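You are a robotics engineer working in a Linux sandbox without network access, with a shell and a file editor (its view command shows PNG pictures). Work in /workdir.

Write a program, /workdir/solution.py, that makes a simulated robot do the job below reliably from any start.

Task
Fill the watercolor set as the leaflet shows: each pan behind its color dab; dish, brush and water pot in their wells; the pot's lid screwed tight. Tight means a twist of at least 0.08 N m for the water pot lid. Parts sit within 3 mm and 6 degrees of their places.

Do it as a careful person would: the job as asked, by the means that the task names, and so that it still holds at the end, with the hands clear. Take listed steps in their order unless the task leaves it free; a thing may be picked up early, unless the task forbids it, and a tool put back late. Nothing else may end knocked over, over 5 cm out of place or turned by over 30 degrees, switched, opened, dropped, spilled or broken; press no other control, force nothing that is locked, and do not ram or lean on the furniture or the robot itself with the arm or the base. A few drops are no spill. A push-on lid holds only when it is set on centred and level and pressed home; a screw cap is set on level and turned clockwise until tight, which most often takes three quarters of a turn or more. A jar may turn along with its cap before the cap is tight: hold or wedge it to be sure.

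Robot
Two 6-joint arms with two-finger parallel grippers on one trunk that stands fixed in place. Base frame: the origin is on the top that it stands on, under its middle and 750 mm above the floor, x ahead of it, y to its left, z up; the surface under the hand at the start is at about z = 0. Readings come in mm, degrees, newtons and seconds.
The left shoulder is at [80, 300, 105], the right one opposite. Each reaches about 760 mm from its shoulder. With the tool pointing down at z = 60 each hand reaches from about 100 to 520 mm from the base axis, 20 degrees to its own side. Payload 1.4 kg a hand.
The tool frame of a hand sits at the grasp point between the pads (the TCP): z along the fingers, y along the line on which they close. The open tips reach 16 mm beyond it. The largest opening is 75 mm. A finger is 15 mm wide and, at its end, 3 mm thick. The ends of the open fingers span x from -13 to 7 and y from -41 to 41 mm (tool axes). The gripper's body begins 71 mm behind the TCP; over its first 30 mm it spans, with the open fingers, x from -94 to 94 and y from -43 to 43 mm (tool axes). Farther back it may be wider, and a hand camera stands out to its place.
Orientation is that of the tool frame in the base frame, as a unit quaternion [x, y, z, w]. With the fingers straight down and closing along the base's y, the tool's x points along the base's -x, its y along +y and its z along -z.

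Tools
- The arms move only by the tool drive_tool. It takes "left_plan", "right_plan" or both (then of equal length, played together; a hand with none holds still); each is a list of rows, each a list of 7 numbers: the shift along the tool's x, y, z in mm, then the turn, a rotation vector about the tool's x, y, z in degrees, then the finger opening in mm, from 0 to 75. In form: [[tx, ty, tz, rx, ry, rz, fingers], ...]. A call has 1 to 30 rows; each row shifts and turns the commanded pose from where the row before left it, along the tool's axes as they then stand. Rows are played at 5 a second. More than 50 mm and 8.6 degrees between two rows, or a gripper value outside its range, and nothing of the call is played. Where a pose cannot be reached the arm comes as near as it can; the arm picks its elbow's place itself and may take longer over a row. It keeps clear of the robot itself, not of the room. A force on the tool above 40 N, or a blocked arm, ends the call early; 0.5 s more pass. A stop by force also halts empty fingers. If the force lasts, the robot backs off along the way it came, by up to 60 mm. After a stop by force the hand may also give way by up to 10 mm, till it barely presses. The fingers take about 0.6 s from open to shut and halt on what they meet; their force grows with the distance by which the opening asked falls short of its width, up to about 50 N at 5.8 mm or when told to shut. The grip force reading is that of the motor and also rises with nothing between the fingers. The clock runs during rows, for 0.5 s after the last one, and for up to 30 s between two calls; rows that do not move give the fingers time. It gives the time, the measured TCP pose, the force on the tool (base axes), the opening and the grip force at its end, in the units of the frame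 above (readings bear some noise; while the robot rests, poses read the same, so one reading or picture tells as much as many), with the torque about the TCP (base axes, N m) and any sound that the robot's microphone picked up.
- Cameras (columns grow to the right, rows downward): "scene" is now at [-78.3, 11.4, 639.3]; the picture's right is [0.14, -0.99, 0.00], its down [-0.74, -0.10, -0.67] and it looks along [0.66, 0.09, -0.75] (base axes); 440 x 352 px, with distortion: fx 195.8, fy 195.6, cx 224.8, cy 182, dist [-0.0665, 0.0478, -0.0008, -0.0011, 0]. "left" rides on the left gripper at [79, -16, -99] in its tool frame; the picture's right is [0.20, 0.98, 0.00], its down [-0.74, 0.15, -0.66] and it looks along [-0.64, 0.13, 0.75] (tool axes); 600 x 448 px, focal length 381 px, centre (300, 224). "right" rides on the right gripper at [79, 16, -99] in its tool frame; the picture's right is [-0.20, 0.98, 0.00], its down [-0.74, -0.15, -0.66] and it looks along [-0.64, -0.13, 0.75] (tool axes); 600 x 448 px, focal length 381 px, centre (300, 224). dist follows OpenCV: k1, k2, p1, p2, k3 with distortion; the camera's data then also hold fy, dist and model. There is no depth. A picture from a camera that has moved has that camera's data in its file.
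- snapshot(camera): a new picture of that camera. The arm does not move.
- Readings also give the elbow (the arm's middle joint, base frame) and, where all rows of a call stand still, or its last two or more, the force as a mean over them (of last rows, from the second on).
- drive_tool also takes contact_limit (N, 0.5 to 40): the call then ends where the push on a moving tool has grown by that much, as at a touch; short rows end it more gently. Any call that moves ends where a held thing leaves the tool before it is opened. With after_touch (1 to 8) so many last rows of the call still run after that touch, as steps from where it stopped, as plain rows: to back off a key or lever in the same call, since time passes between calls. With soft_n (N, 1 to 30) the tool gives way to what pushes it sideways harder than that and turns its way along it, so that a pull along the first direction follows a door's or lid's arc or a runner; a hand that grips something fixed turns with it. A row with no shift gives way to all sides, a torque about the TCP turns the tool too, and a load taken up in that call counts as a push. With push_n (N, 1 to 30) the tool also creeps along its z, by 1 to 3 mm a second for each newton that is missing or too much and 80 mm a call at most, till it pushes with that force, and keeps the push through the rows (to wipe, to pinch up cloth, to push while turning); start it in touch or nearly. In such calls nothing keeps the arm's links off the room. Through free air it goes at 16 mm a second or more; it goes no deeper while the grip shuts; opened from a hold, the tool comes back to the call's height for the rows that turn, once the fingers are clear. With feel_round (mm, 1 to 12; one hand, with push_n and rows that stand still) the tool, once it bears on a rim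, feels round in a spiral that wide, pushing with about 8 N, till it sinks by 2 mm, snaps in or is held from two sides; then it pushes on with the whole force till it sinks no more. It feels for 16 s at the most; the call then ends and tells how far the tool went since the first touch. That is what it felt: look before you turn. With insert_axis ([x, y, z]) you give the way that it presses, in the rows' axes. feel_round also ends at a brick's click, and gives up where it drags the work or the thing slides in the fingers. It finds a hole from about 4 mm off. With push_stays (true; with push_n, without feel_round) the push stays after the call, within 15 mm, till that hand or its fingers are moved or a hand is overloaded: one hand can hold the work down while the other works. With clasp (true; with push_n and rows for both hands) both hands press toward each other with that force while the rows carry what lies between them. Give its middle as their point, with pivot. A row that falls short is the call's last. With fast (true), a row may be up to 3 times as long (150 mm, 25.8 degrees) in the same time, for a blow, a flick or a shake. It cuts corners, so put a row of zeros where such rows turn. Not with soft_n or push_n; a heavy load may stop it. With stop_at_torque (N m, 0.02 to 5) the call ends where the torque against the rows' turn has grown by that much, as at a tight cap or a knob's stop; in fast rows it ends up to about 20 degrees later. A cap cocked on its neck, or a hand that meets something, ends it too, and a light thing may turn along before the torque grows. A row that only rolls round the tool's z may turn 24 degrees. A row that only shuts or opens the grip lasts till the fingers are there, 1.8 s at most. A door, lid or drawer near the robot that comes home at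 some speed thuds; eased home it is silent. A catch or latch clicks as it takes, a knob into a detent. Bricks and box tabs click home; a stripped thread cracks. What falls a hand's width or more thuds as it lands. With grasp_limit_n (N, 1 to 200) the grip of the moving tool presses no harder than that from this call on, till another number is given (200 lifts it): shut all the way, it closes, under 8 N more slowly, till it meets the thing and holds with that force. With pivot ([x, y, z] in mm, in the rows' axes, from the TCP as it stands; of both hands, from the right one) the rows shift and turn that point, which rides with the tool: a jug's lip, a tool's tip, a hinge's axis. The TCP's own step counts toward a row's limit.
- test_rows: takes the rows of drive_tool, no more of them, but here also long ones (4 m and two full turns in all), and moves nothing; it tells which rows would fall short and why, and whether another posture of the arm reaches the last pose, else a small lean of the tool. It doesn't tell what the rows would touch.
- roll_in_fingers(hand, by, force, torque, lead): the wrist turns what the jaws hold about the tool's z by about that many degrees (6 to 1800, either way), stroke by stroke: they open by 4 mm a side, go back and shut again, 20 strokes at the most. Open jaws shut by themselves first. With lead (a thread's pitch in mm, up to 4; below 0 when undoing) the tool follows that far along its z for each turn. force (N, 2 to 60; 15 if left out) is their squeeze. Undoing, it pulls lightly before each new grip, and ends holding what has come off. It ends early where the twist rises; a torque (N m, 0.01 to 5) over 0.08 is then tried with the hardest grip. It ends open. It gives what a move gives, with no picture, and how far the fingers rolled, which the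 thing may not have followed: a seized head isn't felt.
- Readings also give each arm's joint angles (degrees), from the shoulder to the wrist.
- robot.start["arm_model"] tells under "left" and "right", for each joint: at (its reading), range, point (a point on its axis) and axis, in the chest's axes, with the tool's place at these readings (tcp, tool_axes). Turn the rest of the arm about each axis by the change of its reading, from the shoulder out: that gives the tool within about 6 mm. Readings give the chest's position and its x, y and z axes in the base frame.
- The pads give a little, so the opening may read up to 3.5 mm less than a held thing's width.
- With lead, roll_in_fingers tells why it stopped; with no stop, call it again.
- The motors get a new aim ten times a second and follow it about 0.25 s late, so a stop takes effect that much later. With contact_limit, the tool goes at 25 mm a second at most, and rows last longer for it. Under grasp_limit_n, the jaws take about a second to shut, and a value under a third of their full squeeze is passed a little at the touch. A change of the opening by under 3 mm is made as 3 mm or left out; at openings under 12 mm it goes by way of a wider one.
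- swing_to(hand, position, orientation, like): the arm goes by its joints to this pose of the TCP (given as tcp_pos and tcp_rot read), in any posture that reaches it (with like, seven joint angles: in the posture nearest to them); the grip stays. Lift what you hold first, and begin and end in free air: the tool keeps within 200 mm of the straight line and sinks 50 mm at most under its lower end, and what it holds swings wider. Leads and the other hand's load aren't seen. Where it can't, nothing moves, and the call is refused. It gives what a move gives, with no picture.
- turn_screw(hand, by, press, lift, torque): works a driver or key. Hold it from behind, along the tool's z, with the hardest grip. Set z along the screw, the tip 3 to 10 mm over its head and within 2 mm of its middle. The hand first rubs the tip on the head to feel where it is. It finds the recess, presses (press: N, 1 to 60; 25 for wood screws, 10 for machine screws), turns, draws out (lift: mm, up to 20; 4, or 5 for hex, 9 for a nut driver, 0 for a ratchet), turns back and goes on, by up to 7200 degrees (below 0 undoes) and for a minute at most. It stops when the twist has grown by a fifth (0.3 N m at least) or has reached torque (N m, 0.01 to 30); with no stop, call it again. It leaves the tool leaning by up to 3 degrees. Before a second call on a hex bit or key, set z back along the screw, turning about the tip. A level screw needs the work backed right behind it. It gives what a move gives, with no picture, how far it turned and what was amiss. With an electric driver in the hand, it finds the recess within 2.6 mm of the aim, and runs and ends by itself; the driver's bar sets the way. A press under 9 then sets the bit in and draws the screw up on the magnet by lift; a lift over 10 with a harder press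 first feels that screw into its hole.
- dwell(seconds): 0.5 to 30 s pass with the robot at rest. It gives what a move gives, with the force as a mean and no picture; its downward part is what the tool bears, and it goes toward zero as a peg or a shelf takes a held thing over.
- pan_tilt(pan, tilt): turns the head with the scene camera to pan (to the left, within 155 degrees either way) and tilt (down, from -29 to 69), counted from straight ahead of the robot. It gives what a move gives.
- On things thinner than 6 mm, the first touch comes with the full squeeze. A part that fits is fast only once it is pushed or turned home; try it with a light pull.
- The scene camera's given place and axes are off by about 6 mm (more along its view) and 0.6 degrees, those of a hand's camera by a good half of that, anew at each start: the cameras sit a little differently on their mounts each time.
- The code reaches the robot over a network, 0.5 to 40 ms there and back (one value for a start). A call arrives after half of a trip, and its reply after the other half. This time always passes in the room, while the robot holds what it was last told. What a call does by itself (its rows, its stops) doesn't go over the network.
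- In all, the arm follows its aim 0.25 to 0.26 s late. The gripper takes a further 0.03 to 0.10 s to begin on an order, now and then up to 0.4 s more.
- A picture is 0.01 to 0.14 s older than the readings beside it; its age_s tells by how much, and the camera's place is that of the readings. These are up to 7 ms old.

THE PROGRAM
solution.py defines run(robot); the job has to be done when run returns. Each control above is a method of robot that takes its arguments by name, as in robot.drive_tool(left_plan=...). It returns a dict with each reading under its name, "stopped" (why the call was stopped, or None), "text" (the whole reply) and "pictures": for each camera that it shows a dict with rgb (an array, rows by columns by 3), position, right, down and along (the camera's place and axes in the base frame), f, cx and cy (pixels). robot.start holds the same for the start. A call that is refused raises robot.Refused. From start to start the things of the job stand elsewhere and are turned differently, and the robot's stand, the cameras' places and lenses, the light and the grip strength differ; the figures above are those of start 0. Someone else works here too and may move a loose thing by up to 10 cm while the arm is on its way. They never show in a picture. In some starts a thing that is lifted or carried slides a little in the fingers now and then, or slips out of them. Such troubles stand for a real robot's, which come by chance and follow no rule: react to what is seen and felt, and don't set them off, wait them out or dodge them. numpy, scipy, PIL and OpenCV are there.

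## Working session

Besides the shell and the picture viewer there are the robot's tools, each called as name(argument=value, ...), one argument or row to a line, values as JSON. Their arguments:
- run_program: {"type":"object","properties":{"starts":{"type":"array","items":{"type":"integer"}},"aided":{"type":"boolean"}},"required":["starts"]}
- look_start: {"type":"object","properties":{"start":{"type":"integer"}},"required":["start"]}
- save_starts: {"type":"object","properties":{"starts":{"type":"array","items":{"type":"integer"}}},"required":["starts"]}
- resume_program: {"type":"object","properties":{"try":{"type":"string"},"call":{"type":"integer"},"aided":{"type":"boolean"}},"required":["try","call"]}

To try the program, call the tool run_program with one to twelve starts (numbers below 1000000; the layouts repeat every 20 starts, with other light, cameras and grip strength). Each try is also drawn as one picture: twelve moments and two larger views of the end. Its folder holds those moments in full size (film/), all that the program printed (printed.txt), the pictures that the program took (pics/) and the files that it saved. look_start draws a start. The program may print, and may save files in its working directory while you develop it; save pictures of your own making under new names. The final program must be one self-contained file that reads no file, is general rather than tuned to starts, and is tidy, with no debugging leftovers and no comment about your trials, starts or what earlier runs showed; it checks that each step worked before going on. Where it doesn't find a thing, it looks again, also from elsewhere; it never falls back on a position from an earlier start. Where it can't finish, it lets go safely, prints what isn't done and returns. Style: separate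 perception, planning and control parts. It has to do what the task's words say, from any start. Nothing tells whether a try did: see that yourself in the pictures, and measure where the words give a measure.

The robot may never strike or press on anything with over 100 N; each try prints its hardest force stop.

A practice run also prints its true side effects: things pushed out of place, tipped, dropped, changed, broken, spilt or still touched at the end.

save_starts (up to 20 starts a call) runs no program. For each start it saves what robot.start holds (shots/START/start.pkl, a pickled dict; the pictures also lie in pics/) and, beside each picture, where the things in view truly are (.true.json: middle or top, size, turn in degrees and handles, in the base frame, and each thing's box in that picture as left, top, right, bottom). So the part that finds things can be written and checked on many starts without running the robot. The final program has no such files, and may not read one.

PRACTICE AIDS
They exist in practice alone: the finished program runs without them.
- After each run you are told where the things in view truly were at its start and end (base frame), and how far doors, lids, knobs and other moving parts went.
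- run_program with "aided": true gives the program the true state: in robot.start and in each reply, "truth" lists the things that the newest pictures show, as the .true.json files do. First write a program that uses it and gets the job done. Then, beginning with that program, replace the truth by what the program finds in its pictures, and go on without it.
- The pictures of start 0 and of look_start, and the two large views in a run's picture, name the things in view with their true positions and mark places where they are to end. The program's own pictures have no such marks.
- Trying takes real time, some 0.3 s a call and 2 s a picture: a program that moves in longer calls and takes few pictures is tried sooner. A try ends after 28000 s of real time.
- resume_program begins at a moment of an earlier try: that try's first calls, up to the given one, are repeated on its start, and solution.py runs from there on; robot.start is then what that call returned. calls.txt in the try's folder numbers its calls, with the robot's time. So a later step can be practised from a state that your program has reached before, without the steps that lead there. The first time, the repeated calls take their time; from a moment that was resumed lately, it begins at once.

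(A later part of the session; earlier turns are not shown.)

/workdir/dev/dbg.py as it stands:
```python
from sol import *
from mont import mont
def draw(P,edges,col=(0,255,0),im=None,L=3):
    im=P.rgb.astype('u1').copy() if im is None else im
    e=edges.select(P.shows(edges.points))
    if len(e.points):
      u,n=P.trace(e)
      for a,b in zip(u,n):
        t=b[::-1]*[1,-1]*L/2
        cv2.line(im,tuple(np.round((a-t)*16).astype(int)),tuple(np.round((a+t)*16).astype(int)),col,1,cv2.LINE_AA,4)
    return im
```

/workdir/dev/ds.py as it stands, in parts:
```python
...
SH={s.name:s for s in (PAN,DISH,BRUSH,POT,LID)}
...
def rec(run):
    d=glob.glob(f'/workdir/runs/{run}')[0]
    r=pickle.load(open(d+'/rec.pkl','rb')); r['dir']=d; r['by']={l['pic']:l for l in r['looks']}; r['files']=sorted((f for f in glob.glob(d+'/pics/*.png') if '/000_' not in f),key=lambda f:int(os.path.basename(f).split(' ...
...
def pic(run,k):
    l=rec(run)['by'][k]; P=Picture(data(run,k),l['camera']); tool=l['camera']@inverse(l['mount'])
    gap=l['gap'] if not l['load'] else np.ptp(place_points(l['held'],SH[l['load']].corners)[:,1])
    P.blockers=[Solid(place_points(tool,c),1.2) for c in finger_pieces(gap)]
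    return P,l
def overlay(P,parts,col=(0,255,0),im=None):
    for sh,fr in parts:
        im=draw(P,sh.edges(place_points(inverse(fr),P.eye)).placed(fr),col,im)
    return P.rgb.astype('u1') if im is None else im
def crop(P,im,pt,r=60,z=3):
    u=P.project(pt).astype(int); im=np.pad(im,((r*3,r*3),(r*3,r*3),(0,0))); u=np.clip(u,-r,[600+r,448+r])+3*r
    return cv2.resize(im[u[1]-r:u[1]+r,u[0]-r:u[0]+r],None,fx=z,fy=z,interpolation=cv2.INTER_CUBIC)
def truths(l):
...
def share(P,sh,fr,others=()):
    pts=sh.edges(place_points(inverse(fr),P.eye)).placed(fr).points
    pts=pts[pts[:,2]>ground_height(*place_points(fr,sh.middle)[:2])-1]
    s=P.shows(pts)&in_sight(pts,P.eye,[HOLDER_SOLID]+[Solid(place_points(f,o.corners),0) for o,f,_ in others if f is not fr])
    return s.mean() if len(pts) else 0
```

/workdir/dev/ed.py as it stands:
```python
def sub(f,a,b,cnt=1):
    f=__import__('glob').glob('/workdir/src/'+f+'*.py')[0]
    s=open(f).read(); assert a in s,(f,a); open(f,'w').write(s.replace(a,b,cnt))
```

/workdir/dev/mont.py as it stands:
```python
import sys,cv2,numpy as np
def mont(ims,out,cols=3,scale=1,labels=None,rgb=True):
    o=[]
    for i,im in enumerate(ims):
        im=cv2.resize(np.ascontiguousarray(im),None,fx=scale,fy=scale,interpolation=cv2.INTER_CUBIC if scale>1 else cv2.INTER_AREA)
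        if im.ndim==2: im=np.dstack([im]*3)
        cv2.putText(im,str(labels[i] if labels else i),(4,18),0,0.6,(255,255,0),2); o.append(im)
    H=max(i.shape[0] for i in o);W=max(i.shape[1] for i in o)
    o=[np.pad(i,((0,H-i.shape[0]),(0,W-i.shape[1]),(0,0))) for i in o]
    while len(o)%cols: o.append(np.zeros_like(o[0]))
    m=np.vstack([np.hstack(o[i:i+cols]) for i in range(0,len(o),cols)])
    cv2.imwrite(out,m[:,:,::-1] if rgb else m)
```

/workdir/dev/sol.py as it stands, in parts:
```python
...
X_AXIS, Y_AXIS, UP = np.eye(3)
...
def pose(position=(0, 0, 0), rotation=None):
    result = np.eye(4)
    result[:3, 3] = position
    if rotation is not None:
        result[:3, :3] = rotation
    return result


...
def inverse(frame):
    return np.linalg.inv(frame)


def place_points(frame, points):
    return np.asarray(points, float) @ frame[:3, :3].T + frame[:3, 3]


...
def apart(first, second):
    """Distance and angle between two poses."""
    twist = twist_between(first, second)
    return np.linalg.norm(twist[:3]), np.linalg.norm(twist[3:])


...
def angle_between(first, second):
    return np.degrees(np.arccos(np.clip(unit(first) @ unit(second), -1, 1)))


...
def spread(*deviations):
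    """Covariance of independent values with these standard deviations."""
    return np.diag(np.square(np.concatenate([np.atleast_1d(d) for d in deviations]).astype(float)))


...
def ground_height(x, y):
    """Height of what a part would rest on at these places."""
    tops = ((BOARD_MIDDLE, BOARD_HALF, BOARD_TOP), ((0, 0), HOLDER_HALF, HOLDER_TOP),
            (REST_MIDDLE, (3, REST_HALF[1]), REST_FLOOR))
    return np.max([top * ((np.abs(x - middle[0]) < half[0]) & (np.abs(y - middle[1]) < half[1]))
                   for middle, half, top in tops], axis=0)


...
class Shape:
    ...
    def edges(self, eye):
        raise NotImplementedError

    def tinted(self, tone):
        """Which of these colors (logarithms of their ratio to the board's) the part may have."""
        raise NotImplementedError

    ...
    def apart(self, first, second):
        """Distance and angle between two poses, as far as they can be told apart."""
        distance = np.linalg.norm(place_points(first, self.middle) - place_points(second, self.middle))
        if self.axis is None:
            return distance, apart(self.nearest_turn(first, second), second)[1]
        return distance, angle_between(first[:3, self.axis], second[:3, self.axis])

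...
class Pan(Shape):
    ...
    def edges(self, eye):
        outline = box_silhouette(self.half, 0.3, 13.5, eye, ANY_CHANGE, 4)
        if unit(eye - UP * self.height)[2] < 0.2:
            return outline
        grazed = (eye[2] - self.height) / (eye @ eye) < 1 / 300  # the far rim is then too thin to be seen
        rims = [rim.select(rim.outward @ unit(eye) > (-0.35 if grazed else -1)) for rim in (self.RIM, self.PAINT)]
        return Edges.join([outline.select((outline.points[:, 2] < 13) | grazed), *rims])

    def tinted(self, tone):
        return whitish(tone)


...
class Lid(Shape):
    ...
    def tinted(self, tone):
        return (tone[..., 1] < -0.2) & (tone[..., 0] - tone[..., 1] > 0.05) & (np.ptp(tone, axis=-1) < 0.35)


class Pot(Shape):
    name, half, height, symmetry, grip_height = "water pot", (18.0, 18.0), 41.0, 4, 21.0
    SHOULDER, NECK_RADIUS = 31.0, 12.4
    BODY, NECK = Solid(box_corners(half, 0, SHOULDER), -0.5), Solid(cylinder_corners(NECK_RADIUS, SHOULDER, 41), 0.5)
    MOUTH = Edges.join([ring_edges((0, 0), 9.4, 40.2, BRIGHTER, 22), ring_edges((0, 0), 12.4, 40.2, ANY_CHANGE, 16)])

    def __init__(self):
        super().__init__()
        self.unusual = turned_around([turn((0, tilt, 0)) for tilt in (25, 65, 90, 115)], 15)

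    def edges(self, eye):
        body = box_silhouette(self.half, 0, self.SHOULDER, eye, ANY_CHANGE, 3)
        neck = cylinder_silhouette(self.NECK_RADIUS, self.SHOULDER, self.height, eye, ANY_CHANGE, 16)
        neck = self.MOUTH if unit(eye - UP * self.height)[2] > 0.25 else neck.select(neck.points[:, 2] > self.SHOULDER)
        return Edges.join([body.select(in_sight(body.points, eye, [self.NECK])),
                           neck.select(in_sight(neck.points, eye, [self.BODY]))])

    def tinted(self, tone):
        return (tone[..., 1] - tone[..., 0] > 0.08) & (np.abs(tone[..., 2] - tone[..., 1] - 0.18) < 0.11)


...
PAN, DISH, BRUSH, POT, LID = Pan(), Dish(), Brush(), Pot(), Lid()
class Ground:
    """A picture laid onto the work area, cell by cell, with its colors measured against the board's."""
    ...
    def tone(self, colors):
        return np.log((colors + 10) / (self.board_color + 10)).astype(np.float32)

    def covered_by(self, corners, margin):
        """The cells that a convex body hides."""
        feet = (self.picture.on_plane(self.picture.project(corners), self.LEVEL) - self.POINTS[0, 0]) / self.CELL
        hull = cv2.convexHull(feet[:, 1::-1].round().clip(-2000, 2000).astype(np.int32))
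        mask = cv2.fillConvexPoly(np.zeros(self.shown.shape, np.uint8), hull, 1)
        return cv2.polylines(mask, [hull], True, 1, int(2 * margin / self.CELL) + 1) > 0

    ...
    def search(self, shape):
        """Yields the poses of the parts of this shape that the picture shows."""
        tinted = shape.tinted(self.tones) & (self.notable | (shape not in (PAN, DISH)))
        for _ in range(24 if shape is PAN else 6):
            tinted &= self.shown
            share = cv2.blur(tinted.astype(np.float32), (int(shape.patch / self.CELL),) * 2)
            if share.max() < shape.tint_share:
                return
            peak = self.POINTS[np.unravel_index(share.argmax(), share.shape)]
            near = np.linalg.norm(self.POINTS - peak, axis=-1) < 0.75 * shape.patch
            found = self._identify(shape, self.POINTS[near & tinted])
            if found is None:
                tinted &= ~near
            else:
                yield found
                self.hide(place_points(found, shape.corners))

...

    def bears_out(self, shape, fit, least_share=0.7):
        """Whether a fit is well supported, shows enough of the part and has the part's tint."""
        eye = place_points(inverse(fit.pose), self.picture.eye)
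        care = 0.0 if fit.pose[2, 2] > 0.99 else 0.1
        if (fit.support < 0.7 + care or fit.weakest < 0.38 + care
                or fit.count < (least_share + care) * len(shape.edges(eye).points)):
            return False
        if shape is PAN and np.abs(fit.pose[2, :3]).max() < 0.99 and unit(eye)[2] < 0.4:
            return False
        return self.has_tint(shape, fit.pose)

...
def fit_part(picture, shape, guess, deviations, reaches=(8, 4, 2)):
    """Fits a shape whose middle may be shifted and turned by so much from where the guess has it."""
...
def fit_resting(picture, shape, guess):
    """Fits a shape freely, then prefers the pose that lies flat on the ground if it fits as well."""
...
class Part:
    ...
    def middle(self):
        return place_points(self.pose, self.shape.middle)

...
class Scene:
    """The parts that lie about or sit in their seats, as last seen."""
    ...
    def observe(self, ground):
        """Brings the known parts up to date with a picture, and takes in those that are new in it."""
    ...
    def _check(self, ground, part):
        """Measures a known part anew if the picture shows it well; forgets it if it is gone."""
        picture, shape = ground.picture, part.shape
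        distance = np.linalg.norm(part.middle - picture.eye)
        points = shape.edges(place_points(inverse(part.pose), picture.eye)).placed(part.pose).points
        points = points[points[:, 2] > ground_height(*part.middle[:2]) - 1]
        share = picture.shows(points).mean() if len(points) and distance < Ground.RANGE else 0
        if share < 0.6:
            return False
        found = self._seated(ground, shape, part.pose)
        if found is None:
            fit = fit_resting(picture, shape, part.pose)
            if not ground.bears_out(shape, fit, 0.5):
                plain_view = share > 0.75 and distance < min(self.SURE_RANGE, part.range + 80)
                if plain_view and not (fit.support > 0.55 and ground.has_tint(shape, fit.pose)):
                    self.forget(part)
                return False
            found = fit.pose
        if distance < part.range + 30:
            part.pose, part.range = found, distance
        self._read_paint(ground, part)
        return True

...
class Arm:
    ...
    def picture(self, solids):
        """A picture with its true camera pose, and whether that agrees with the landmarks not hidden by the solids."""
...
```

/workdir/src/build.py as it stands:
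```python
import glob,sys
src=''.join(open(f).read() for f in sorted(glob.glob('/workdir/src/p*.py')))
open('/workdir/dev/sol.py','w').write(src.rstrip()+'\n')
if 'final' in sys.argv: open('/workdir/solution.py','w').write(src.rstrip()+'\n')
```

View /workdir/v/a.png

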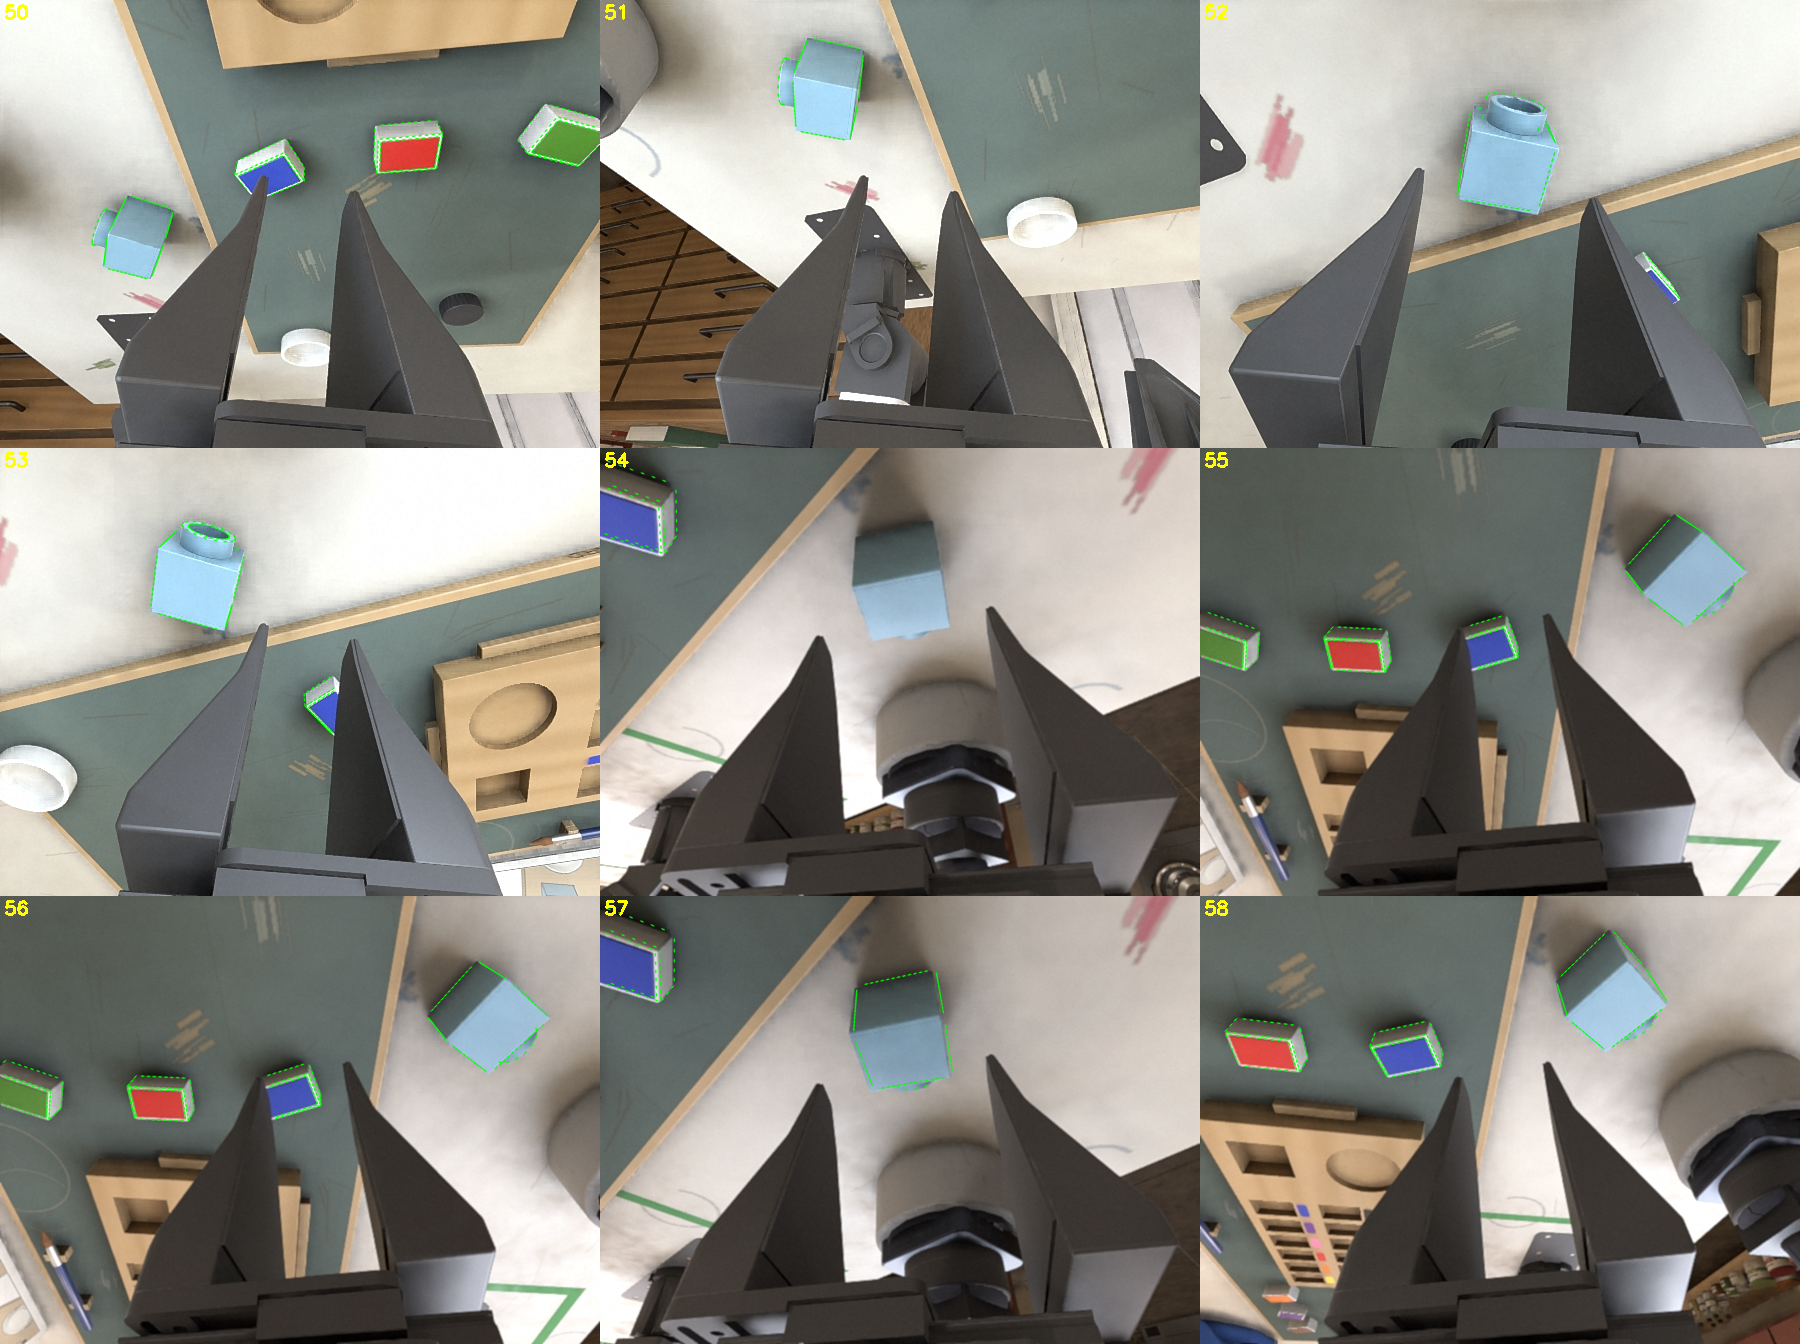

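```bash
cd /workdir/dev; sed -n '/^def fit_edges/,$p' ../src/p1*.py; sed -n '/^class Picture/,/^def fit_edges/p' ../src/p1*.py | head -120; cat > t11.py <<'E'
from ds import *
import sys
run=sys.argv[1]; name=sys.argv[2]; sh=SH[name]; ims=[]
for k in map(int,sys.argv[3:]):
    P,l=pic(run,k); g=Ground(P,l['board'])
    b=[a for a in l['before'] if a[0]==name]
    if b:
        fr=b[0][1]; f=fit_resting(P,sh,fr); free=fit_part(P,sh,fr,spread([6, 6, 4], [7, 7, 10]), (10, 8, 4, 2))
        cov=g.covered_by(place_points(f.pose,sh.corners),0)&g.shown
        n=len(sh.edges(place_points(inverse(f.pose),P.eye)).points)
        print(k,f'sup {f.support:.2f} free {free.support:.2f} weak {f.weakest:.2f} n {f.count}/{n} tint {sh.tinted(g.tones[cov]).mean():.2f}',np.median(g.tones[cov],axis=0),place_points(f.pose,sh.middle),f.pose[:3,2],g.bears_out(sh,f,0.5),g.board_color)
        ims.append(crop(P,overlay(P,[(sh,f.pose)]),place_points(f.pose,sh.middle),75,3))
mont(ims,'/workdir/v/a.png',min(4,len(ims)),1,sys.argv[3:])
E
python3 t11.py 015_start14 "water pot" 51 52 53 54 56 57 58 59
```

```text
def fit_edges(views, start, covariance, reaches=(8, 4, 2), expected=None):
    """Moves a model from start until its edges lie on those in the pictures.

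    views holds pairs of a picture and a function that gives the model's edges as seen from a point
    of the model's frame. covariance tells how far the pose may lie from expected (or start).
    """
    current, expected = start, start if expected is None else expected
    prior = np.linalg.inv(covariance)
    for reach in reaches:
        found = []
        for picture, model in views:
            edges = model(place_points(inverse(current), picture.eye))
            edges = edges.select(picture.shows(place_points(current, edges.points)))
            if len(edges.points):
                pixels, normals = picture.trace(edges.placed(current))
                offsets, strengths = picture.crossings(pixels, normals, edges.change, reach)
                places = (pixels * normals).sum(axis=1, keepdims=True) + offsets
                found.append((picture, edges.points, normals, places, np.clip((strengths - 2) / 10, 0, 1)))
        if not found:
            return Fit(start, np.zeros((6, 6)), 0.0, 0.0, 0)
        for scale in np.maximum(reach / np.linspace(2, 4, 4), 0.6):
            rates, misses, trust = map(np.concatenate, zip(*(edge_misses(current, scale, *f) for f in found)))
            weighted = rates.T * trust / (1 + (misses / scale) ** 2) ** 2 / (0.7 * scale) ** 2
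            information = weighted @ rates
            pull = weighted @ misses + prior @ twist_between(current, expected)
            current = nudged(current, np.linalg.solve(information + prior, pull))
    support = np.minimum(4 * trust, 1) * np.exp(-(misses / 1.1) ** 2)
    normals = np.concatenate([f[2] for f in found])
    alike = normals @ normals.T > 0.85
    weakest = np.min((alike @ support + 2 * support.mean()) / (alike.sum(axis=1) + 2))
    return Fit(current, information, float(support.mean()), float(weakest), len(misses))


def edge_misses(frame, scale, picture, points, normals, places, trust):
    """For each edge point: how its pixel follows a twist, and miss and trust of its likeliest crossing."""
    points = place_points(frame, points)
    misses = places - (picture.project(points) * normals).sum(axis=1, keepdims=True)
    choice = np.arange(len(points)), (trust / (1 + (misses / scale) ** 2) ** 2).argmax(axis=1)
    local = (points - picture.eye) @ picture.camera[:3, :3]
    depth = np.maximum(local[:, 2:], 1.0)
    slope = np.c_[normals, -(normals * local[:, :2]).sum(axis=1, keepdims=True) / depth] * picture.focal / depth
    slope = slope @ picture.camera[:3, :3].T
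    return np.c_[slope, np.radians(np.cross(points - frame[:3, 3], slope))], misses[choice], trust[choice]


class Picture:
    """A hand camera's picture with the camera's pose and the bodies that block its view."""
    BODY_ROW = 385  # the gripper's body fills the rows from here on

    def __init__(self, data, camera):
        self.rgb = data["rgb"].astype(np.float32)
        self.size = np.array(self.rgb.shape[1::-1])
        self.focal, self.centre = data["f"], np.array([data["cx"] - 0.5, data["cy"] - 1.0])
        self.camera = camera
        self.blockers = []
        self._slopes = None

    @property
    def eye(self):
        return self.camera[:3, 3]

    def project(self, points):
        local = (points - self.eye) @ self.camera[:3, :3]
        depth = np.maximum(local[..., 2:], 1.0)
        return local[..., :2] / depth * self.focal + self.centre

    def on_plane(self, pixels, height):
        """Where the rays through these pixels meet the level plane at this height."""
        pixels = np.asarray(pixels, float)
        rays = np.concatenate([(pixels - self.centre) / self.focal, np.ones(pixels.shape[:-1] + (1,))], axis=-1)
        rays = rays @ self.camera[:3, :3].T
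        return self.eye + rays * (height - self.eye[2]) / np.minimum(rays[..., 2:], -1e-3)

    def swing(self, point, shift):
        """The turn about the eye that moves a point by this many pixels."""
        ray = self.camera[:3, :3] @ np.r_[(self.project(point) + shift - self.centre) / self.focal, 1]
        return pose(self.eye, turn(np.degrees(np.cross(unit(point - self.eye), unit(ray))))) @ pose(-self.eye)

    def within(self, pixels, border=4):
        return ((pixels >= border) & (pixels <= (self.size[0] - 1 - border, self.BODY_ROW))).all(axis=-1)

    def shows(self, points, border=4):
        shown = self.within(self.project(points), border) & ((points - self.eye) @ self.camera[:3, 2] > 20)
        shown[shown] = in_sight(points[shown], self.eye, self.blockers)
        return shown

    def trace(self, edges):
        """Pixels of the edge points, and the edges' normals in the picture."""
        pixels = self.project(edges.points)
        normals = unit(self.project(edges.points + 0.2 * edges.along) - pixels)[:, ::-1] * (1, -1)
        outward = self.project(edges.points + 0.2 * edges.outward) - pixels
        return pixels, normals * np.where((normals * outward).sum(axis=1, keepdims=True) < 0, -1, 1)

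    def crossings(self, pixels, normals, change, reach):
        """Offsets and strengths of the three best edges that cross each normal within reach."""
        steps = np.arange(-reach - 2, reach + 2.01, 0.5)
        sideways = (normals[:, ::-1] * (1, -1))[:, None, None] * np.arange(-1.5, 2)[:, None]
        profile = sample(self.rgb, (pixels[:, None] + normals[:, None] * steps[:, None])[:, :, None] + sideways)
        strength = edge_strength(2 * gaussian_filter1d(profile.mean(axis=2), 1.3, axis=1, order=1), change)
        before, here, after = strength[:, :-2], strength[:, 1:-1], strength[:, 2:]
        peaks = np.where((here > before) & (here >= after) & (np.abs(steps[1:-1]) <= reach), here, 0)
        offsets = steps[1:-1] + 0.25 * (before - after) / np.minimum(before - 2 * here + after, -1e-6)
        best = np.argsort(-peaks, axis=1)[:, :3]
        return np.take_along_axis(offsets, best, 1), np.take_along_axis(peaks, best, 1)

    def match(self, pixels, normals, change):
        """How well blurred edges bear out each of many placements; pixels is points x placements x 2."""
        if self._slopes is None:
            smooth = cv2.GaussianBlur(self.rgb, (0, 0), 2.0)
            self._slopes = [cv2.Sobel(smooth, -1, *order, scale=0.125) for order in ((1, 0), (0, 1))]
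        slope = sum(sample(self._slopes[k], pixels) * normals[:, None, k:k + 1] for k in (0, 1))
        strength = edge_strength(slope, change)
        return (strength / (np.abs(strength) + 5) * self.within(pixels)).sum(axis=0)

    def best_shift(self, edges, radius, step):
        """The shift in the picture that lays these edges best on those seen, and its score."""
        pixels, normals = self.trace(edges)
        offsets = np.arange(-(radius // step), radius // step + 1) * float(step)
        shifts = np.array(list(itertools.product(offsets, offsets)))
        scores = self.match(pixels[:, None] + shifts, normals, edges.change)
        return shifts[scores.argmax()], scores.max()

    def color_at(self, points):
        """Median color over those of the points that the picture shows, or None if they are too few."""
        shown = self.shows(points)
        if shown.sum() < min(12, 0.5 * len(points)):
            return None
        return np.median(sample(self.rgb, self.project(points[shown])), axis=0)


def edge_strength(slope, change):
    """Color slopes (points x places x 3) measured along the expected change, or by size if none is."""
    directed = np.einsum("npc,nc->np", slope, change.astype(slope.dtype))
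    return np.where(change.any(axis=1)[:, None], directed, np.linalg.norm(slope, axis=2))


class Fit(NamedTuple):
    pose: np.ndarray
    information: np.ndarray  # what the pictures alone tell about a twist of the pose
    support: float           # share of the visible edge points that lie on an edge
    weakest: float           # the same share among the edges that face the least supported way
    count: int               # how many edge points were visible


def fit_edges(views, start, covariance, reaches=(8, 4, 2), expected=None):
51 sup 0.85 free 0.85 weak 0.49 n 78/78 tint 0.74 [0.35 0.47 0.56] [-162.95 -246.97   16.8 ] [-0.86  0.51 -0.03] True [117.88 131.78 124.37]
52 sup 0.79 free 0.84 weak 0.52 n 69/69 tint 0.80 [0.41 0.54 0.72] [-162.23 -246.11   17.92] [-0.85  0.53 -0.  ] False [ 97.92 109.61 104.  ]
53 sup 0.91 free 0.84 weak 0.80 n 95/95 tint 0.76 [0.4  0.52 0.68] [-162.37 -246.07   18.1 ] [-0.85  0.53  0.  ] True [112.47 126.66 121.06]
54 sup 0.76 free 0.81 weak 0.41 n 73/73 tint 0.06 [0.43 0.47 0.53] [-162.97 -244.6    17.7 ] [-0.85  0.52  0.  ] False [ 98.08 108.28 107.13]
56 sup 0.87 free 0.87 weak 0.72 n 75/75 tint 0.55 [0.49 0.57 0.71] [-164.14 -245.17   14.83] [-0.84  0.53 -0.07] True [93.09 99.96 94.91]
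57 sup 0.72 free 0.75 weak 0.39 n 73/73 tint 0.33 [0.32 0.41 0.49] [-162.91 -244.75   17.67] [-0.85  0.52  0.  ] False [ 90.74 100.25  99.46]
58 sup 0.76 free 0.78 weak 0.44 n 75/75 tint 0.49 [0.51 0.57 0.63] [-162.79 -245.87   17.92] [-0.85  0.53 -0.  ] False [ 98.   105.81 101.55]
59 sup 0.88 free 0.89 weak 0.76 n 73/73 tint 0.07 [0.53 0.51 0.53] [-162.62 -245.5    17.63] [-0.84  0.54 -0.  ] False [100.04 108.98 104.2 ]
```

View /workdir/v/a.png

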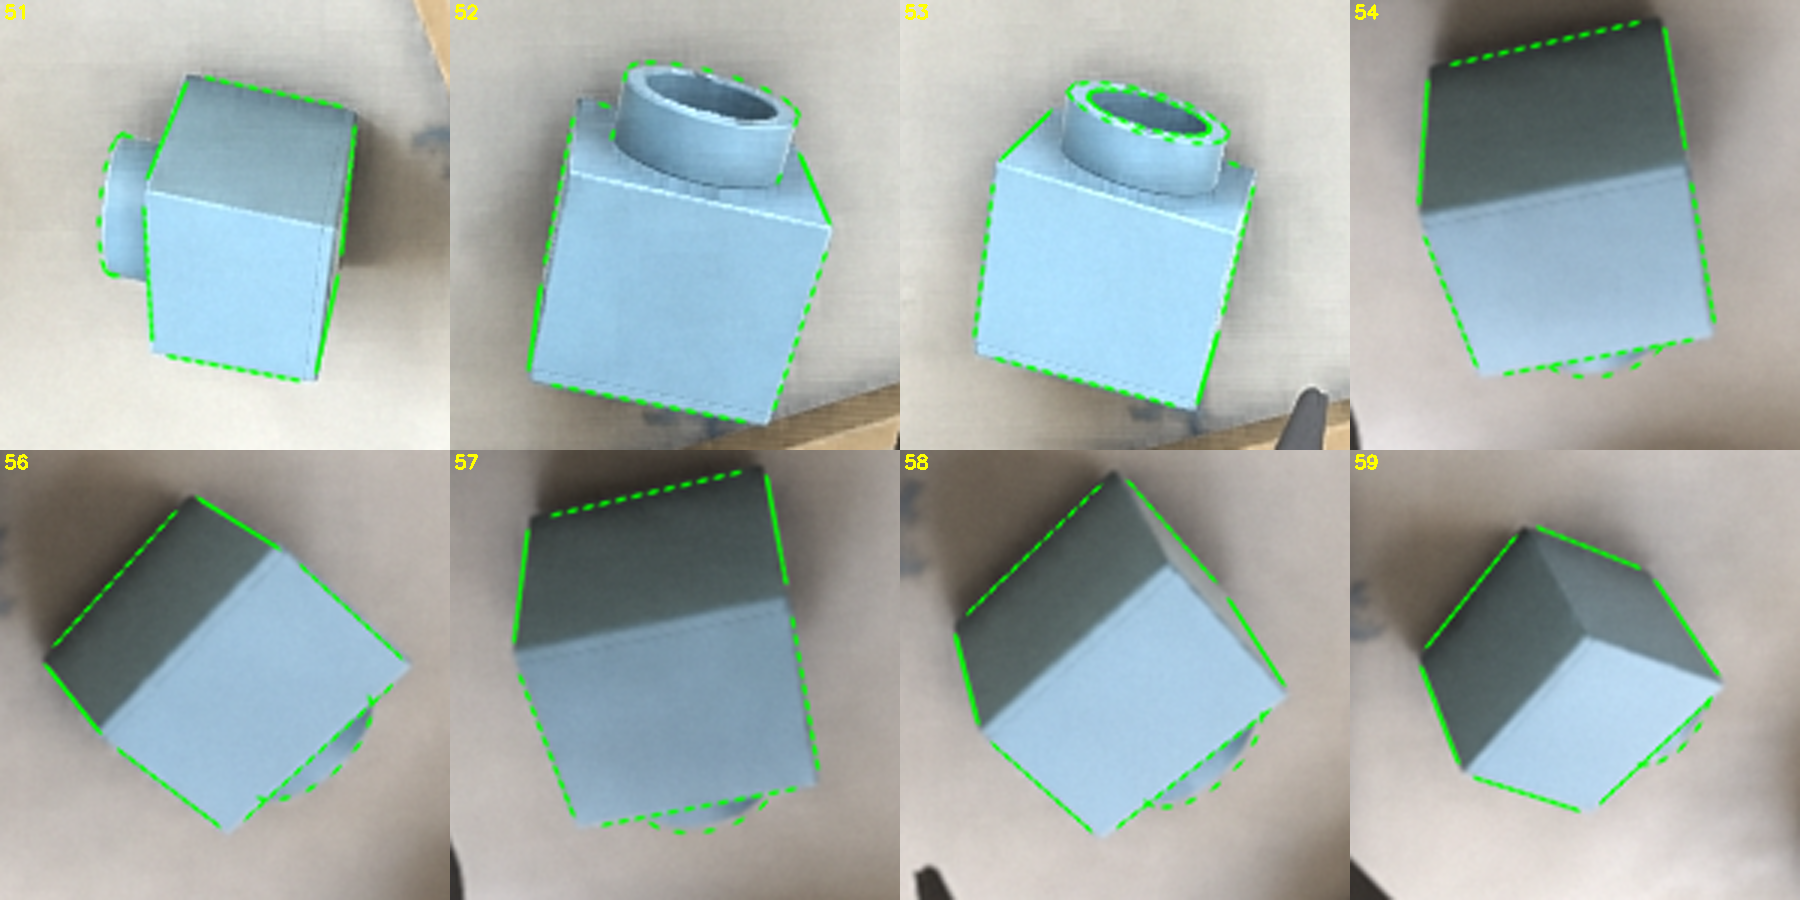

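```bash
cd /workdir/dev; ls ../runs | tr '\n' ' '; ls ../runs/*/rec.pkl | wc -l; ls ../shots | tr '\n' ' '; du -sh ../runs; cat > t12.py <<'E'
from ds import *
import sys,glob
rows=[]
for f in sorted(glob.glob('/workdir/runs/01[1-9]*/rec.pkl')):
    run=f.split('/')[-2]
    try: r=rec(run); looks=r['looks']
    except Exception as e: print(run,e); continue
    if not looks: continue
    known={}
    for l in looks:
        for a in l['after']:
            if a[2]<260 and a[0]!='pan': known.setdefault(a[0],[]).append(a[1])
    for l in looks[::2]:
        if l['origin'] is None or not l['truth']: continue
        P=g=None
        T=truths(l)
        for sh,fr,tilt in T:
            if sh in (PAN,) or l['load']==sh.name: continue
            mid=place_points(fr,sh.middle)
            if np.linalg.norm(mid-l['camera'][:3,3])>285: continue
            if tilt>5:
                c=[k for k in known.get(sh.name,[]) if np.linalg.norm(place_points(k,sh.middle)-mid)<3]
                if not c: continue
                fr=c[-1]
            if sh is POT and any(s is LID and np.linalg.norm(place_points(f2,s.middle)-mid)<45 for s,f2,_ in T): continue
            if P is None: P,_=pic(run,l['pic']); g=Ground(P,l['board'])
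            if share(P,sh,fr,[t for t in T if t[0] is not sh])<0.8: continue
            cov=g.covered_by(place_points(fr,sh.corners),0)&g.shown
            if cov.sum()<50: continue
            f=fit_resting(P,sh,fr); n=len(sh.edges(place_points(inverse(f.pose),P.eye)).points)
            rows.append(dict(run=run,pic=l['pic'],sh=sh.name,tilt=tilt,mid=mid,tones=g.tones[cov],notable=g.notable[cov].mean(),sup=f.support,weak=f.weakest,cnt=f.count/n,err=place_points(f.pose,sh.middle)-mid,d=np.linalg.norm(mid-P.eye)))
    rec.cache_clear()
pickle.dump(rows,open('tones.pkl','wb')); print(len(rows))
E
time python3 t12.py
```

```text
002_start1 003_start0 004_start0 004_start13 004_start15 005_start9 006_start0 007_start0 008_start0 009_start0 010_start0 011_start0 011_start1 011_start2 011_start5 012_start2 013_start1 013_start13 013_start2 013_start5 014_start0 014_start13 015_start1 015_start14 015_start5 015_start7 19
0 1 10 11 12 13 14 15 16 17 18 19 2 3 4 5 6 7 8 9 1.6G	../runs
229
real	0m38.916s
user	0m36.629s
sys	0m2.701s
```

```bash
cd /workdir/dev; python3 - <<'E'
import cv2,glob,numpy as np
from mont import mont
ims=[];names=[]
for d in sorted(glob.glob('/workdir/shots/*'),key=lambda d:int(d.split('/')[-1]))[:30]:
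    f=glob.glob(d+'/pics/*scene.png')
    if f: ims.append(cv2.resize(cv2.imread(f[0])[:,:,::-1],(300,240))); names.append(d.split('/')[-1])
mont(ims,'/workdir/v/b.png',6,1,names)
E
```

```text
(no output)
```

View /workdir/v/b.png

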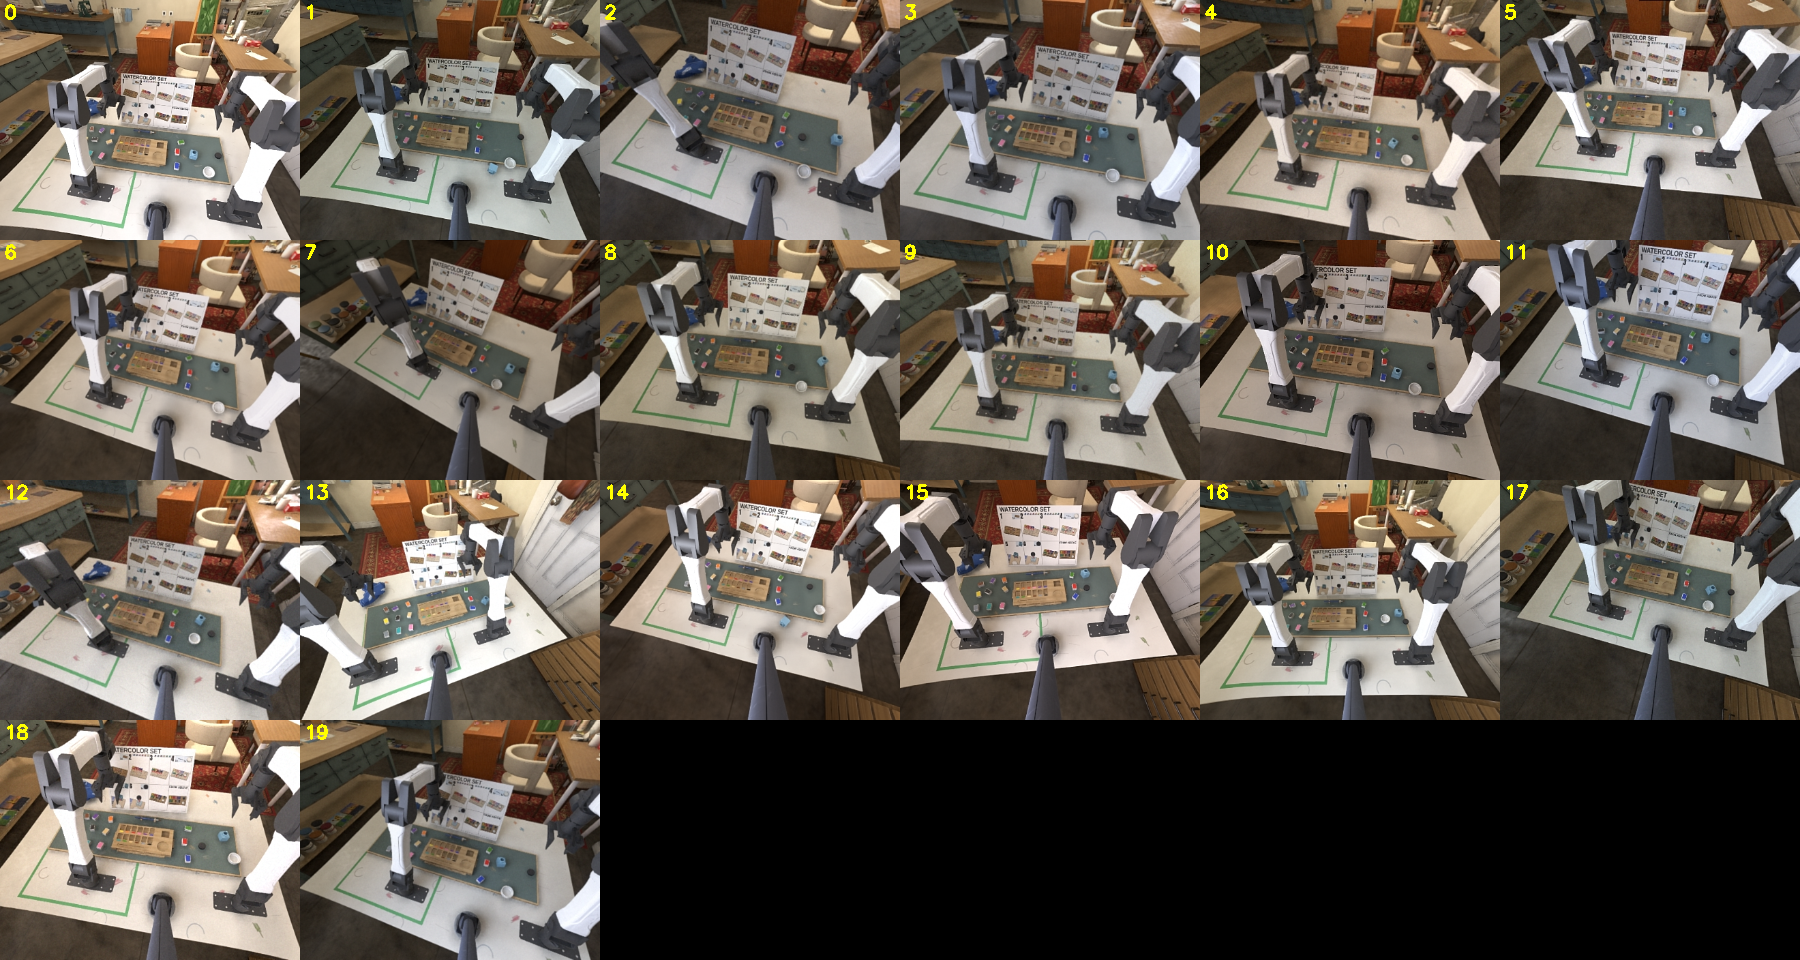

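```bash
cd /workdir/dev; cat > t13.py <<'E'
from ds import *
rows=pickle.load(open('tones.pkl','rb'))
alt={'water pot':lambda t:(t[...,1]-t[...,0]>0.02)&(t[...,2]-t[...,0]>0.12)&(np.abs(t[...,2]-t[...,1]-0.17)<0.13)&(t[...,1]>-0.1)}
for name in ('water pot','lid','dish','brush'):
    R=[r for r in rows if r['sh']==name]; sh=SH[name]
    q=lambda v:np.percentile(v,[0,2,10,50,90])
    print(name,len(R),'need',sh.tint_share)
    print('  tint',q([sh.tinted(r['tones']).mean() for r in R]))
    if name in alt: print('  alt ',q([alt[name](r['tones']).mean() for r in R]))
    print('  sup',q([r['sup'] for r in R]),'weak',q([r['weak'] for r in R]),'notable',q([r['notable'] for r in R]))
    for r in R:
        if r['sup']<0.74 or r['weak']<0.42 or sh.tinted(r['tones']).mean()<1.1*sh.tint_share and name!='water pot': print('   ',r['run'],r['pic'],r['tilt'],r['mid'],f"d{r['d']:.0f} sup {r['sup']:.2f} weak {r['weak']:.2f} tint {sh.tinted(r['tones']).mean():.2f}",r['err'],np.median(r['tones'],axis=0))
E
python3 t13.py
```

```text
water pot 43 need 0.4
  tint [0.07 0.2  0.44 0.73 0.8 ]
  alt  [0.35 0.37 0.39 0.62 0.78]
  sup [0.72 0.77 0.8  0.93 0.96] weak [0.38 0.5  0.62 0.84 0.9 ] notable [0.65 0.65 0.71 1.   1.  ]
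    015_start14 57 90 [-162. -246.   18.] d174 sup 0.72 weak 0.38 tint 0.33 [-0.92  1.26 -0.34] [0.32 0.4  0.49]
lid 40 need 0.5
  tint [0.32 0.47 0.73 0.83 0.88]
  sup [0.77 0.78 0.81 0.9  0.95] weak [0.45 0.46 0.59 0.75 0.83] notable [0.51 0.54 0.68 1.   1.  ]
    013_start13 99 0 [  20.3 -393.    18. ] d227 sup 0.90 weak 0.76 tint 0.32 [-0.06  0.02 -0.03] [-0.04 -0.14 -0.16]
    013_start2 185 0 [  53.3 -355.    18. ] d195 sup 0.86 weak 0.70 tint 0.51 [-0.17 -0.54  0.  ] [-0.15 -0.27 -0.29]
dish 85 need 0.4
  tint [0.54 0.6  0.74 0.86 0.93]
  sup [0.34 0.79 0.85 0.94 0.98] weak [0.09 0.26 0.62 0.85 0.95] notable [0.71 0.71 0.73 1.   1.  ]
    013_start1 217 0 [-30. -95.  33.] d247 sup 0.79 weak 0.26 tint 0.75 [ 0.96  0.75 -0.69] [0.69 0.58 0.6 ]
    013_start1 351 0 [-30. -95.  33.] d248 sup 0.79 weak 0.26 tint 0.76 [ 0.96  0.74 -0.65] [0.7  0.58 0.6 ]
    013_start2 197 0 [-29.7 -94.   33. ] d229 sup 0.34 weak 0.09 tint 0.65 [  3.45 -12.78   4.28] [0.57 0.42 0.41]
brush 61 need 0.13
  tint [0.06 0.11 0.27 0.41 0.48]
  sup [0.71 0.71 0.78 0.87 0.93] weak [0.39 0.45 0.58 0.79 0.91] notable [1. 1. 1. 1. 1.]
    011_start0 23 0 [124.3   0.   23. ] d257 sup 0.71 weak 0.54 tint 0.48 [ 0.25  0.18 -0.06] [-0.24 -0.26 -0.03]
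    011_start1 113 0 [-52.7  39.   29. ] d230 sup 0.85 weak 0.39 tint 0.41 [-1.11  3.97  4.75] [0.34 0.1  0.1 ]
    011_start2 131 0 [124.6   0.   23. ] d246 sup 0.71 weak 0.54 tint 0.42 [-0.19 -0.04 -0.03] [-0.13 -0.13 -0.04]
    013_start1 265 0 [-51.7  41.   30. ] d271 sup 0.73 weak 0.58 tint 0.25 [-0.78 -5.39  4.09] [0.39 0.2  0.21]
    013_start2 193 0 [-51.4  41.   29. ] d273 sup 0.88 weak 0.77 tint 0.06 [ 1.58 -7.6   4.73] [0.61 0.49 0.48]
    013_start2 195 0 [-51.4  41.   29. ] d282 sup 0.89 weak 0.75 tint 0.08 [ 1.7  -7.1   4.75] [0.56 0.46 0.46]
    013_start2 211 0 [-51.4  41.   29. ] d220 sup 0.71 weak 0.62 tint 0.50 [-1.41 -1.27  5.04] [-0.08 -0.27 -0.16]
```

```bash
cd /workdir/dev; python3 - <<'E'
from ed import sub
sub('p4','''        return (tone[..., 1] - tone[..., 0] > 0.08) & (np.abs(tone[..., 2] - tone[..., 1] - 0.18) < 0.11)''',
'''        red, green, blue = np.moveaxis(tone, -1, 0)
        return (green - red > 0.02) & (blue - red > 0.12) & (np.abs(blue - green - 0.17) < 0.13)''')
sub('p4','''    SHOULDER, NECK_RADIUS = 31.0, 12.4
''','''    tint_share = 0.33
    SHOULDER, NECK_RADIUS = 31.0, 12.4
''')
sub('p4','''(tone[..., 1] < -0.2) & (tone[..., 0] - tone[..., 1] > 0.05)''','''(tone[..., 1] < -0.12) & (tone[..., 0] - tone[..., 1] > 0.05)''')
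sub('p4','''            share = cv2.blur(tinted.astype(np.float32), (int(shape.patch / self.CELL),) * 2)
            if share.max() < shape.tint_share:
                return
            peak = self.POINTS[np.unravel_index(share.argmax(), share.shape)]
''','''            share, around = (cv2.blur(tinted.astype(np.float32), (int(size * shape.patch / self.CELL),) * 2)
                             for size in (1, 2.2))
            if share.max() < shape.tint_share:
                return
            salience = np.where(share < shape.tint_share, -1, share - around * (shape is LID))
            peak = self.POINTS[np.unravel_index(salience.argmax(), share.shape)]
''')
sub('p4','''    def bears_out(self, shape, fit, least_share=0.7):
        """Whether a fit is well supported, shows enough of the part and has the part's tint."""
        eye = place_points(inverse(fit.pose), self.picture.eye)
        care = 0.0 if fit.pose[2, 2] > 0.99 else 0.1
        if (fit.support < 0.7 + care or fit.weakest < 0.38 + care
                or fit.count < (least_share + care) * len(shape.edges(eye).points)):
            return False
''','''    def bears_out(self, shape, fit, expected=None):
        """Whether a fit is well supported, shows enough of the part and has the part's tint. An unusual pose
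        takes more proof, one that was expected less."""
        eye = place_points(inverse(fit.pose), self.picture.eye)
        care = 0.0 if fit.pose[2, 2] > 0.99 else 0.05 if shape is POT else 0.1
        least_count = ((0.7 if expected is None else 0.5) + care) * len(shape.edges(eye).points)
        if expected is not None and np.all(np.less(shape.apart(fit.pose, expected), (4, 6))):
            care = care / 2 - 0.06
        if fit.support < 0.7 + care or fit.weakest < 0.38 + care or fit.count < least_count:
            return False
''')
sub('p5','ground.bears_out(shape, fit, 0.5)','ground.bears_out(shape, fit, part.pose)')
E
cd ..; python3 src/build.py; cd dev; cat > t14.py <<'E'
# detection from scratch vs truth
from ds import *
import sys,time,collections
cnt=collections.Counter(); t0=time.time()
step=int(sys.argv[1])
for f in sorted(sum([glob.glob(f'/workdir/runs/{p}/rec.pkl') for p in sys.argv[2:]],[])):
    run=f.split('/')[-2]; r=rec(run); allT={}
    for l in r['looks'][4::step]:
        if l['origin'] is None or not l['truth'] or l['load']: continue
        T=truths(l); eye=l['camera'][:3,3]
        P,_=pic(run,l['pic']); g=Ground(P,l['board']); P0,_=pic(run,l['pic'])
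        want=[(sh,fr,tilt) for sh,fr,tilt in T if np.linalg.norm(place_points(fr,sh.middle)-eye)<275 and share(P0,sh,fr,T)>0.9 and ground_height(*fr[:2,3])<25]
        if not any(sh is not PAN and sh is not BRUSH for sh,_,_ in want): continue
        sc=Scene(); sc.observe(g)
        for sh,fr,tilt in want:
            m=place_points(fr,sh.middle); ok=any(p.shape is sh and np.linalg.norm(p.middle-m)<6 and abs(angle_between(p.pose[:3,2],UP)-tilt)<12 for p in sc.parts)
            cnt[sh.name,tilt>5,ok]+=1
            if not ok: print('miss',run,l['pic'],sh.name,m,tilt,f'd{np.linalg.norm(m-eye):.0f}')
        for p in sc.parts:
            if not any(sh is p.shape and np.linalg.norm(place_points(fr,sh.middle)-p.middle)<9 for sh,fr,_ in T): print('false',run,l['pic'],p.shape.name,p.middle,p.pose[:3,2]); cnt['false']+=1
    rec.cache_clear()
print(sorted(cnt.items(),key=str),time.time()-t0)
E
(python3 t14.py 1 '015_start1' 015_start14 > /tmp/a.txt &  python3 t14.py 1 015_start5 015_start7 013_start13 013_start2 > /tmp/b.txt; wait); cat /tmp/a.txt /tmp/b.txt
```

```text
miss 015_start14 54 water pot [-162. -246.   18.] 90 d178
miss 015_start14 57 water pot [-162. -246.   18.] 90 d174
[(('dish', False, True), 6), (('lid', False, True), 4), (('pan', False, True), 9), (('water pot', True, False), 2), (('water pot', True, True), 9)] 42.83135962486267
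miss 013_start2 19 pan [ -56.7 -190.    19. ] 0 d223
miss 013_start2 34 dish [-137.7 -308.    14. ] 15 d205
miss 013_start2 44 dish [-137.7 -308.    14. ] 15 d210
miss 013_start2 92 dish [-137.7 -308.    14. ] 15 d204
miss 013_start2 113 dish [-137.7 -308.    14. ] 15 d214
miss 013_start2 156 dish [-138.7 -308.    14. ] 15 d211
miss 015_start5 42 pan [ -64.7 -190.    19. ] 0 d235
[(('dish', False, True), 9), (('dish', True, False), 5), (('dish', True, True), 4), (('lid', False, True), 32), (('lid', True, True), 3), (('pan', False, False), 2), (('pan', False, True), 14), (('water pot', False, True), 17)] 87.70730352401733
```

```bash
cd /workdir/dev; cat > t15.py <<'E'
from ds import *
import sys
ims=[];nm=[]
for a in sys.argv[1:]:
    run,k=a.split(':'); k=int(k)
    P,l=pic(run,k); g=Ground(P,l['board']); sc=Scene(); sc.observe(g)
    ims.append(overlay(P,[(p.shape,p.pose) for p in sc.parts])); nm.append(a)
    print(a,[(p.shape.name,p.middle.round(0),round(angle_between(p.pose[:3,2],UP))) for p in sc.parts])
mont(ims,'/workdir/v/a.png',min(3,len(ims)),1,nm)
E
python3 t15.py 013_start2:34 013_start2:44 013_start2:92 013_start2:19 015_start5:42 015_start14:54; grep -n "dish" ../runs/013_start2/log.txt | cut -c1-150 | head -20
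```

```text
013_start2:34 [('water pot', array([  32., -424.,   33.]), 0)]
013_start2:44 [('lid', array([   7., -280.,   18.]), 0)]
013_start2:92 [('water pot', array([  32., -424.,   33.]), 0)]
013_start2:19 [('lid', array([   7., -280.,   18.]), 0), ('pan', array([  95., -190.,   19.]), 0)]
015_start5:42 [('water pot', array([  29., -254.,   33.]), 0), ('pan', array([  15., -190.,   19.]), 0)]
015_start14:54 []
494:[455   940s] FILL dish
517:[476   998s]      new dish [-139.8 -308.4   17.5] y-6 t13 ERR[-1.1 -0.4  3.5] dy0.0 tt15 rinf
520:[478  1004s]      upd dish [-138.7 -308.2   13.7] y-5 t15 ERR[-0.  -0.2 -0.3] dy0.0 tt15 r208
521:[478  1004s] PLAN dish: right w52.0 dish [-138.7 -308.2   13.7] y-5 t15 ERR[-0.  -0.2 -0.3] dy0.0 tt15 tilt 5->10 rest None cpu 0.0
524:[480  1010s]      upd dish [-138.3 -308.2   13.6] y-5 t15 ERR[ 0.4 -0.2 -0.4] dy0.0 tt15 r171
530:[489  1028s]      held dish [-33.2 -93.8  53.6] y180 t1 ERR[-0.5  0.2 -0.4] dy0.0 tt1 d [-0.4  0.  -0.2 -0.4 -0.5 -0.1] sup 0.83 n 60
535:[494  1035s]      held dish [-29.9 -94.2  33.8] y-180 t3 ERR[-0.2  0.8 -0.2] dy0.0 tt4 d [ 0.4 -0.1  0.4 -0.7  3.4 -0.1] sup 0.79 n 43
539:[498  1039s]      upd dish [-29.9 -94.1  32.5] y180 t0 ERR[-0.2  0.9 -0.5] dy0.0 tt0 r173
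664:[611  1240s]      upd dish [-29.9 -94.1  32.5] y180 t0 ERR[-0.2 -0.1 -0.5] dy0.0 tt0 r187
762:[685  1418s]      upd dish [-29.9 -94.1  32.5] y180 t0 ERR[-0.2 -0.1 -0.5] dy0.0 tt0 r251
910:[826  1762s]      upd dish [-29.9 -94.1  32.5] y180 t0 ERR[-0.2 -0.1 -0.5] dy0.0 tt0 r174
```

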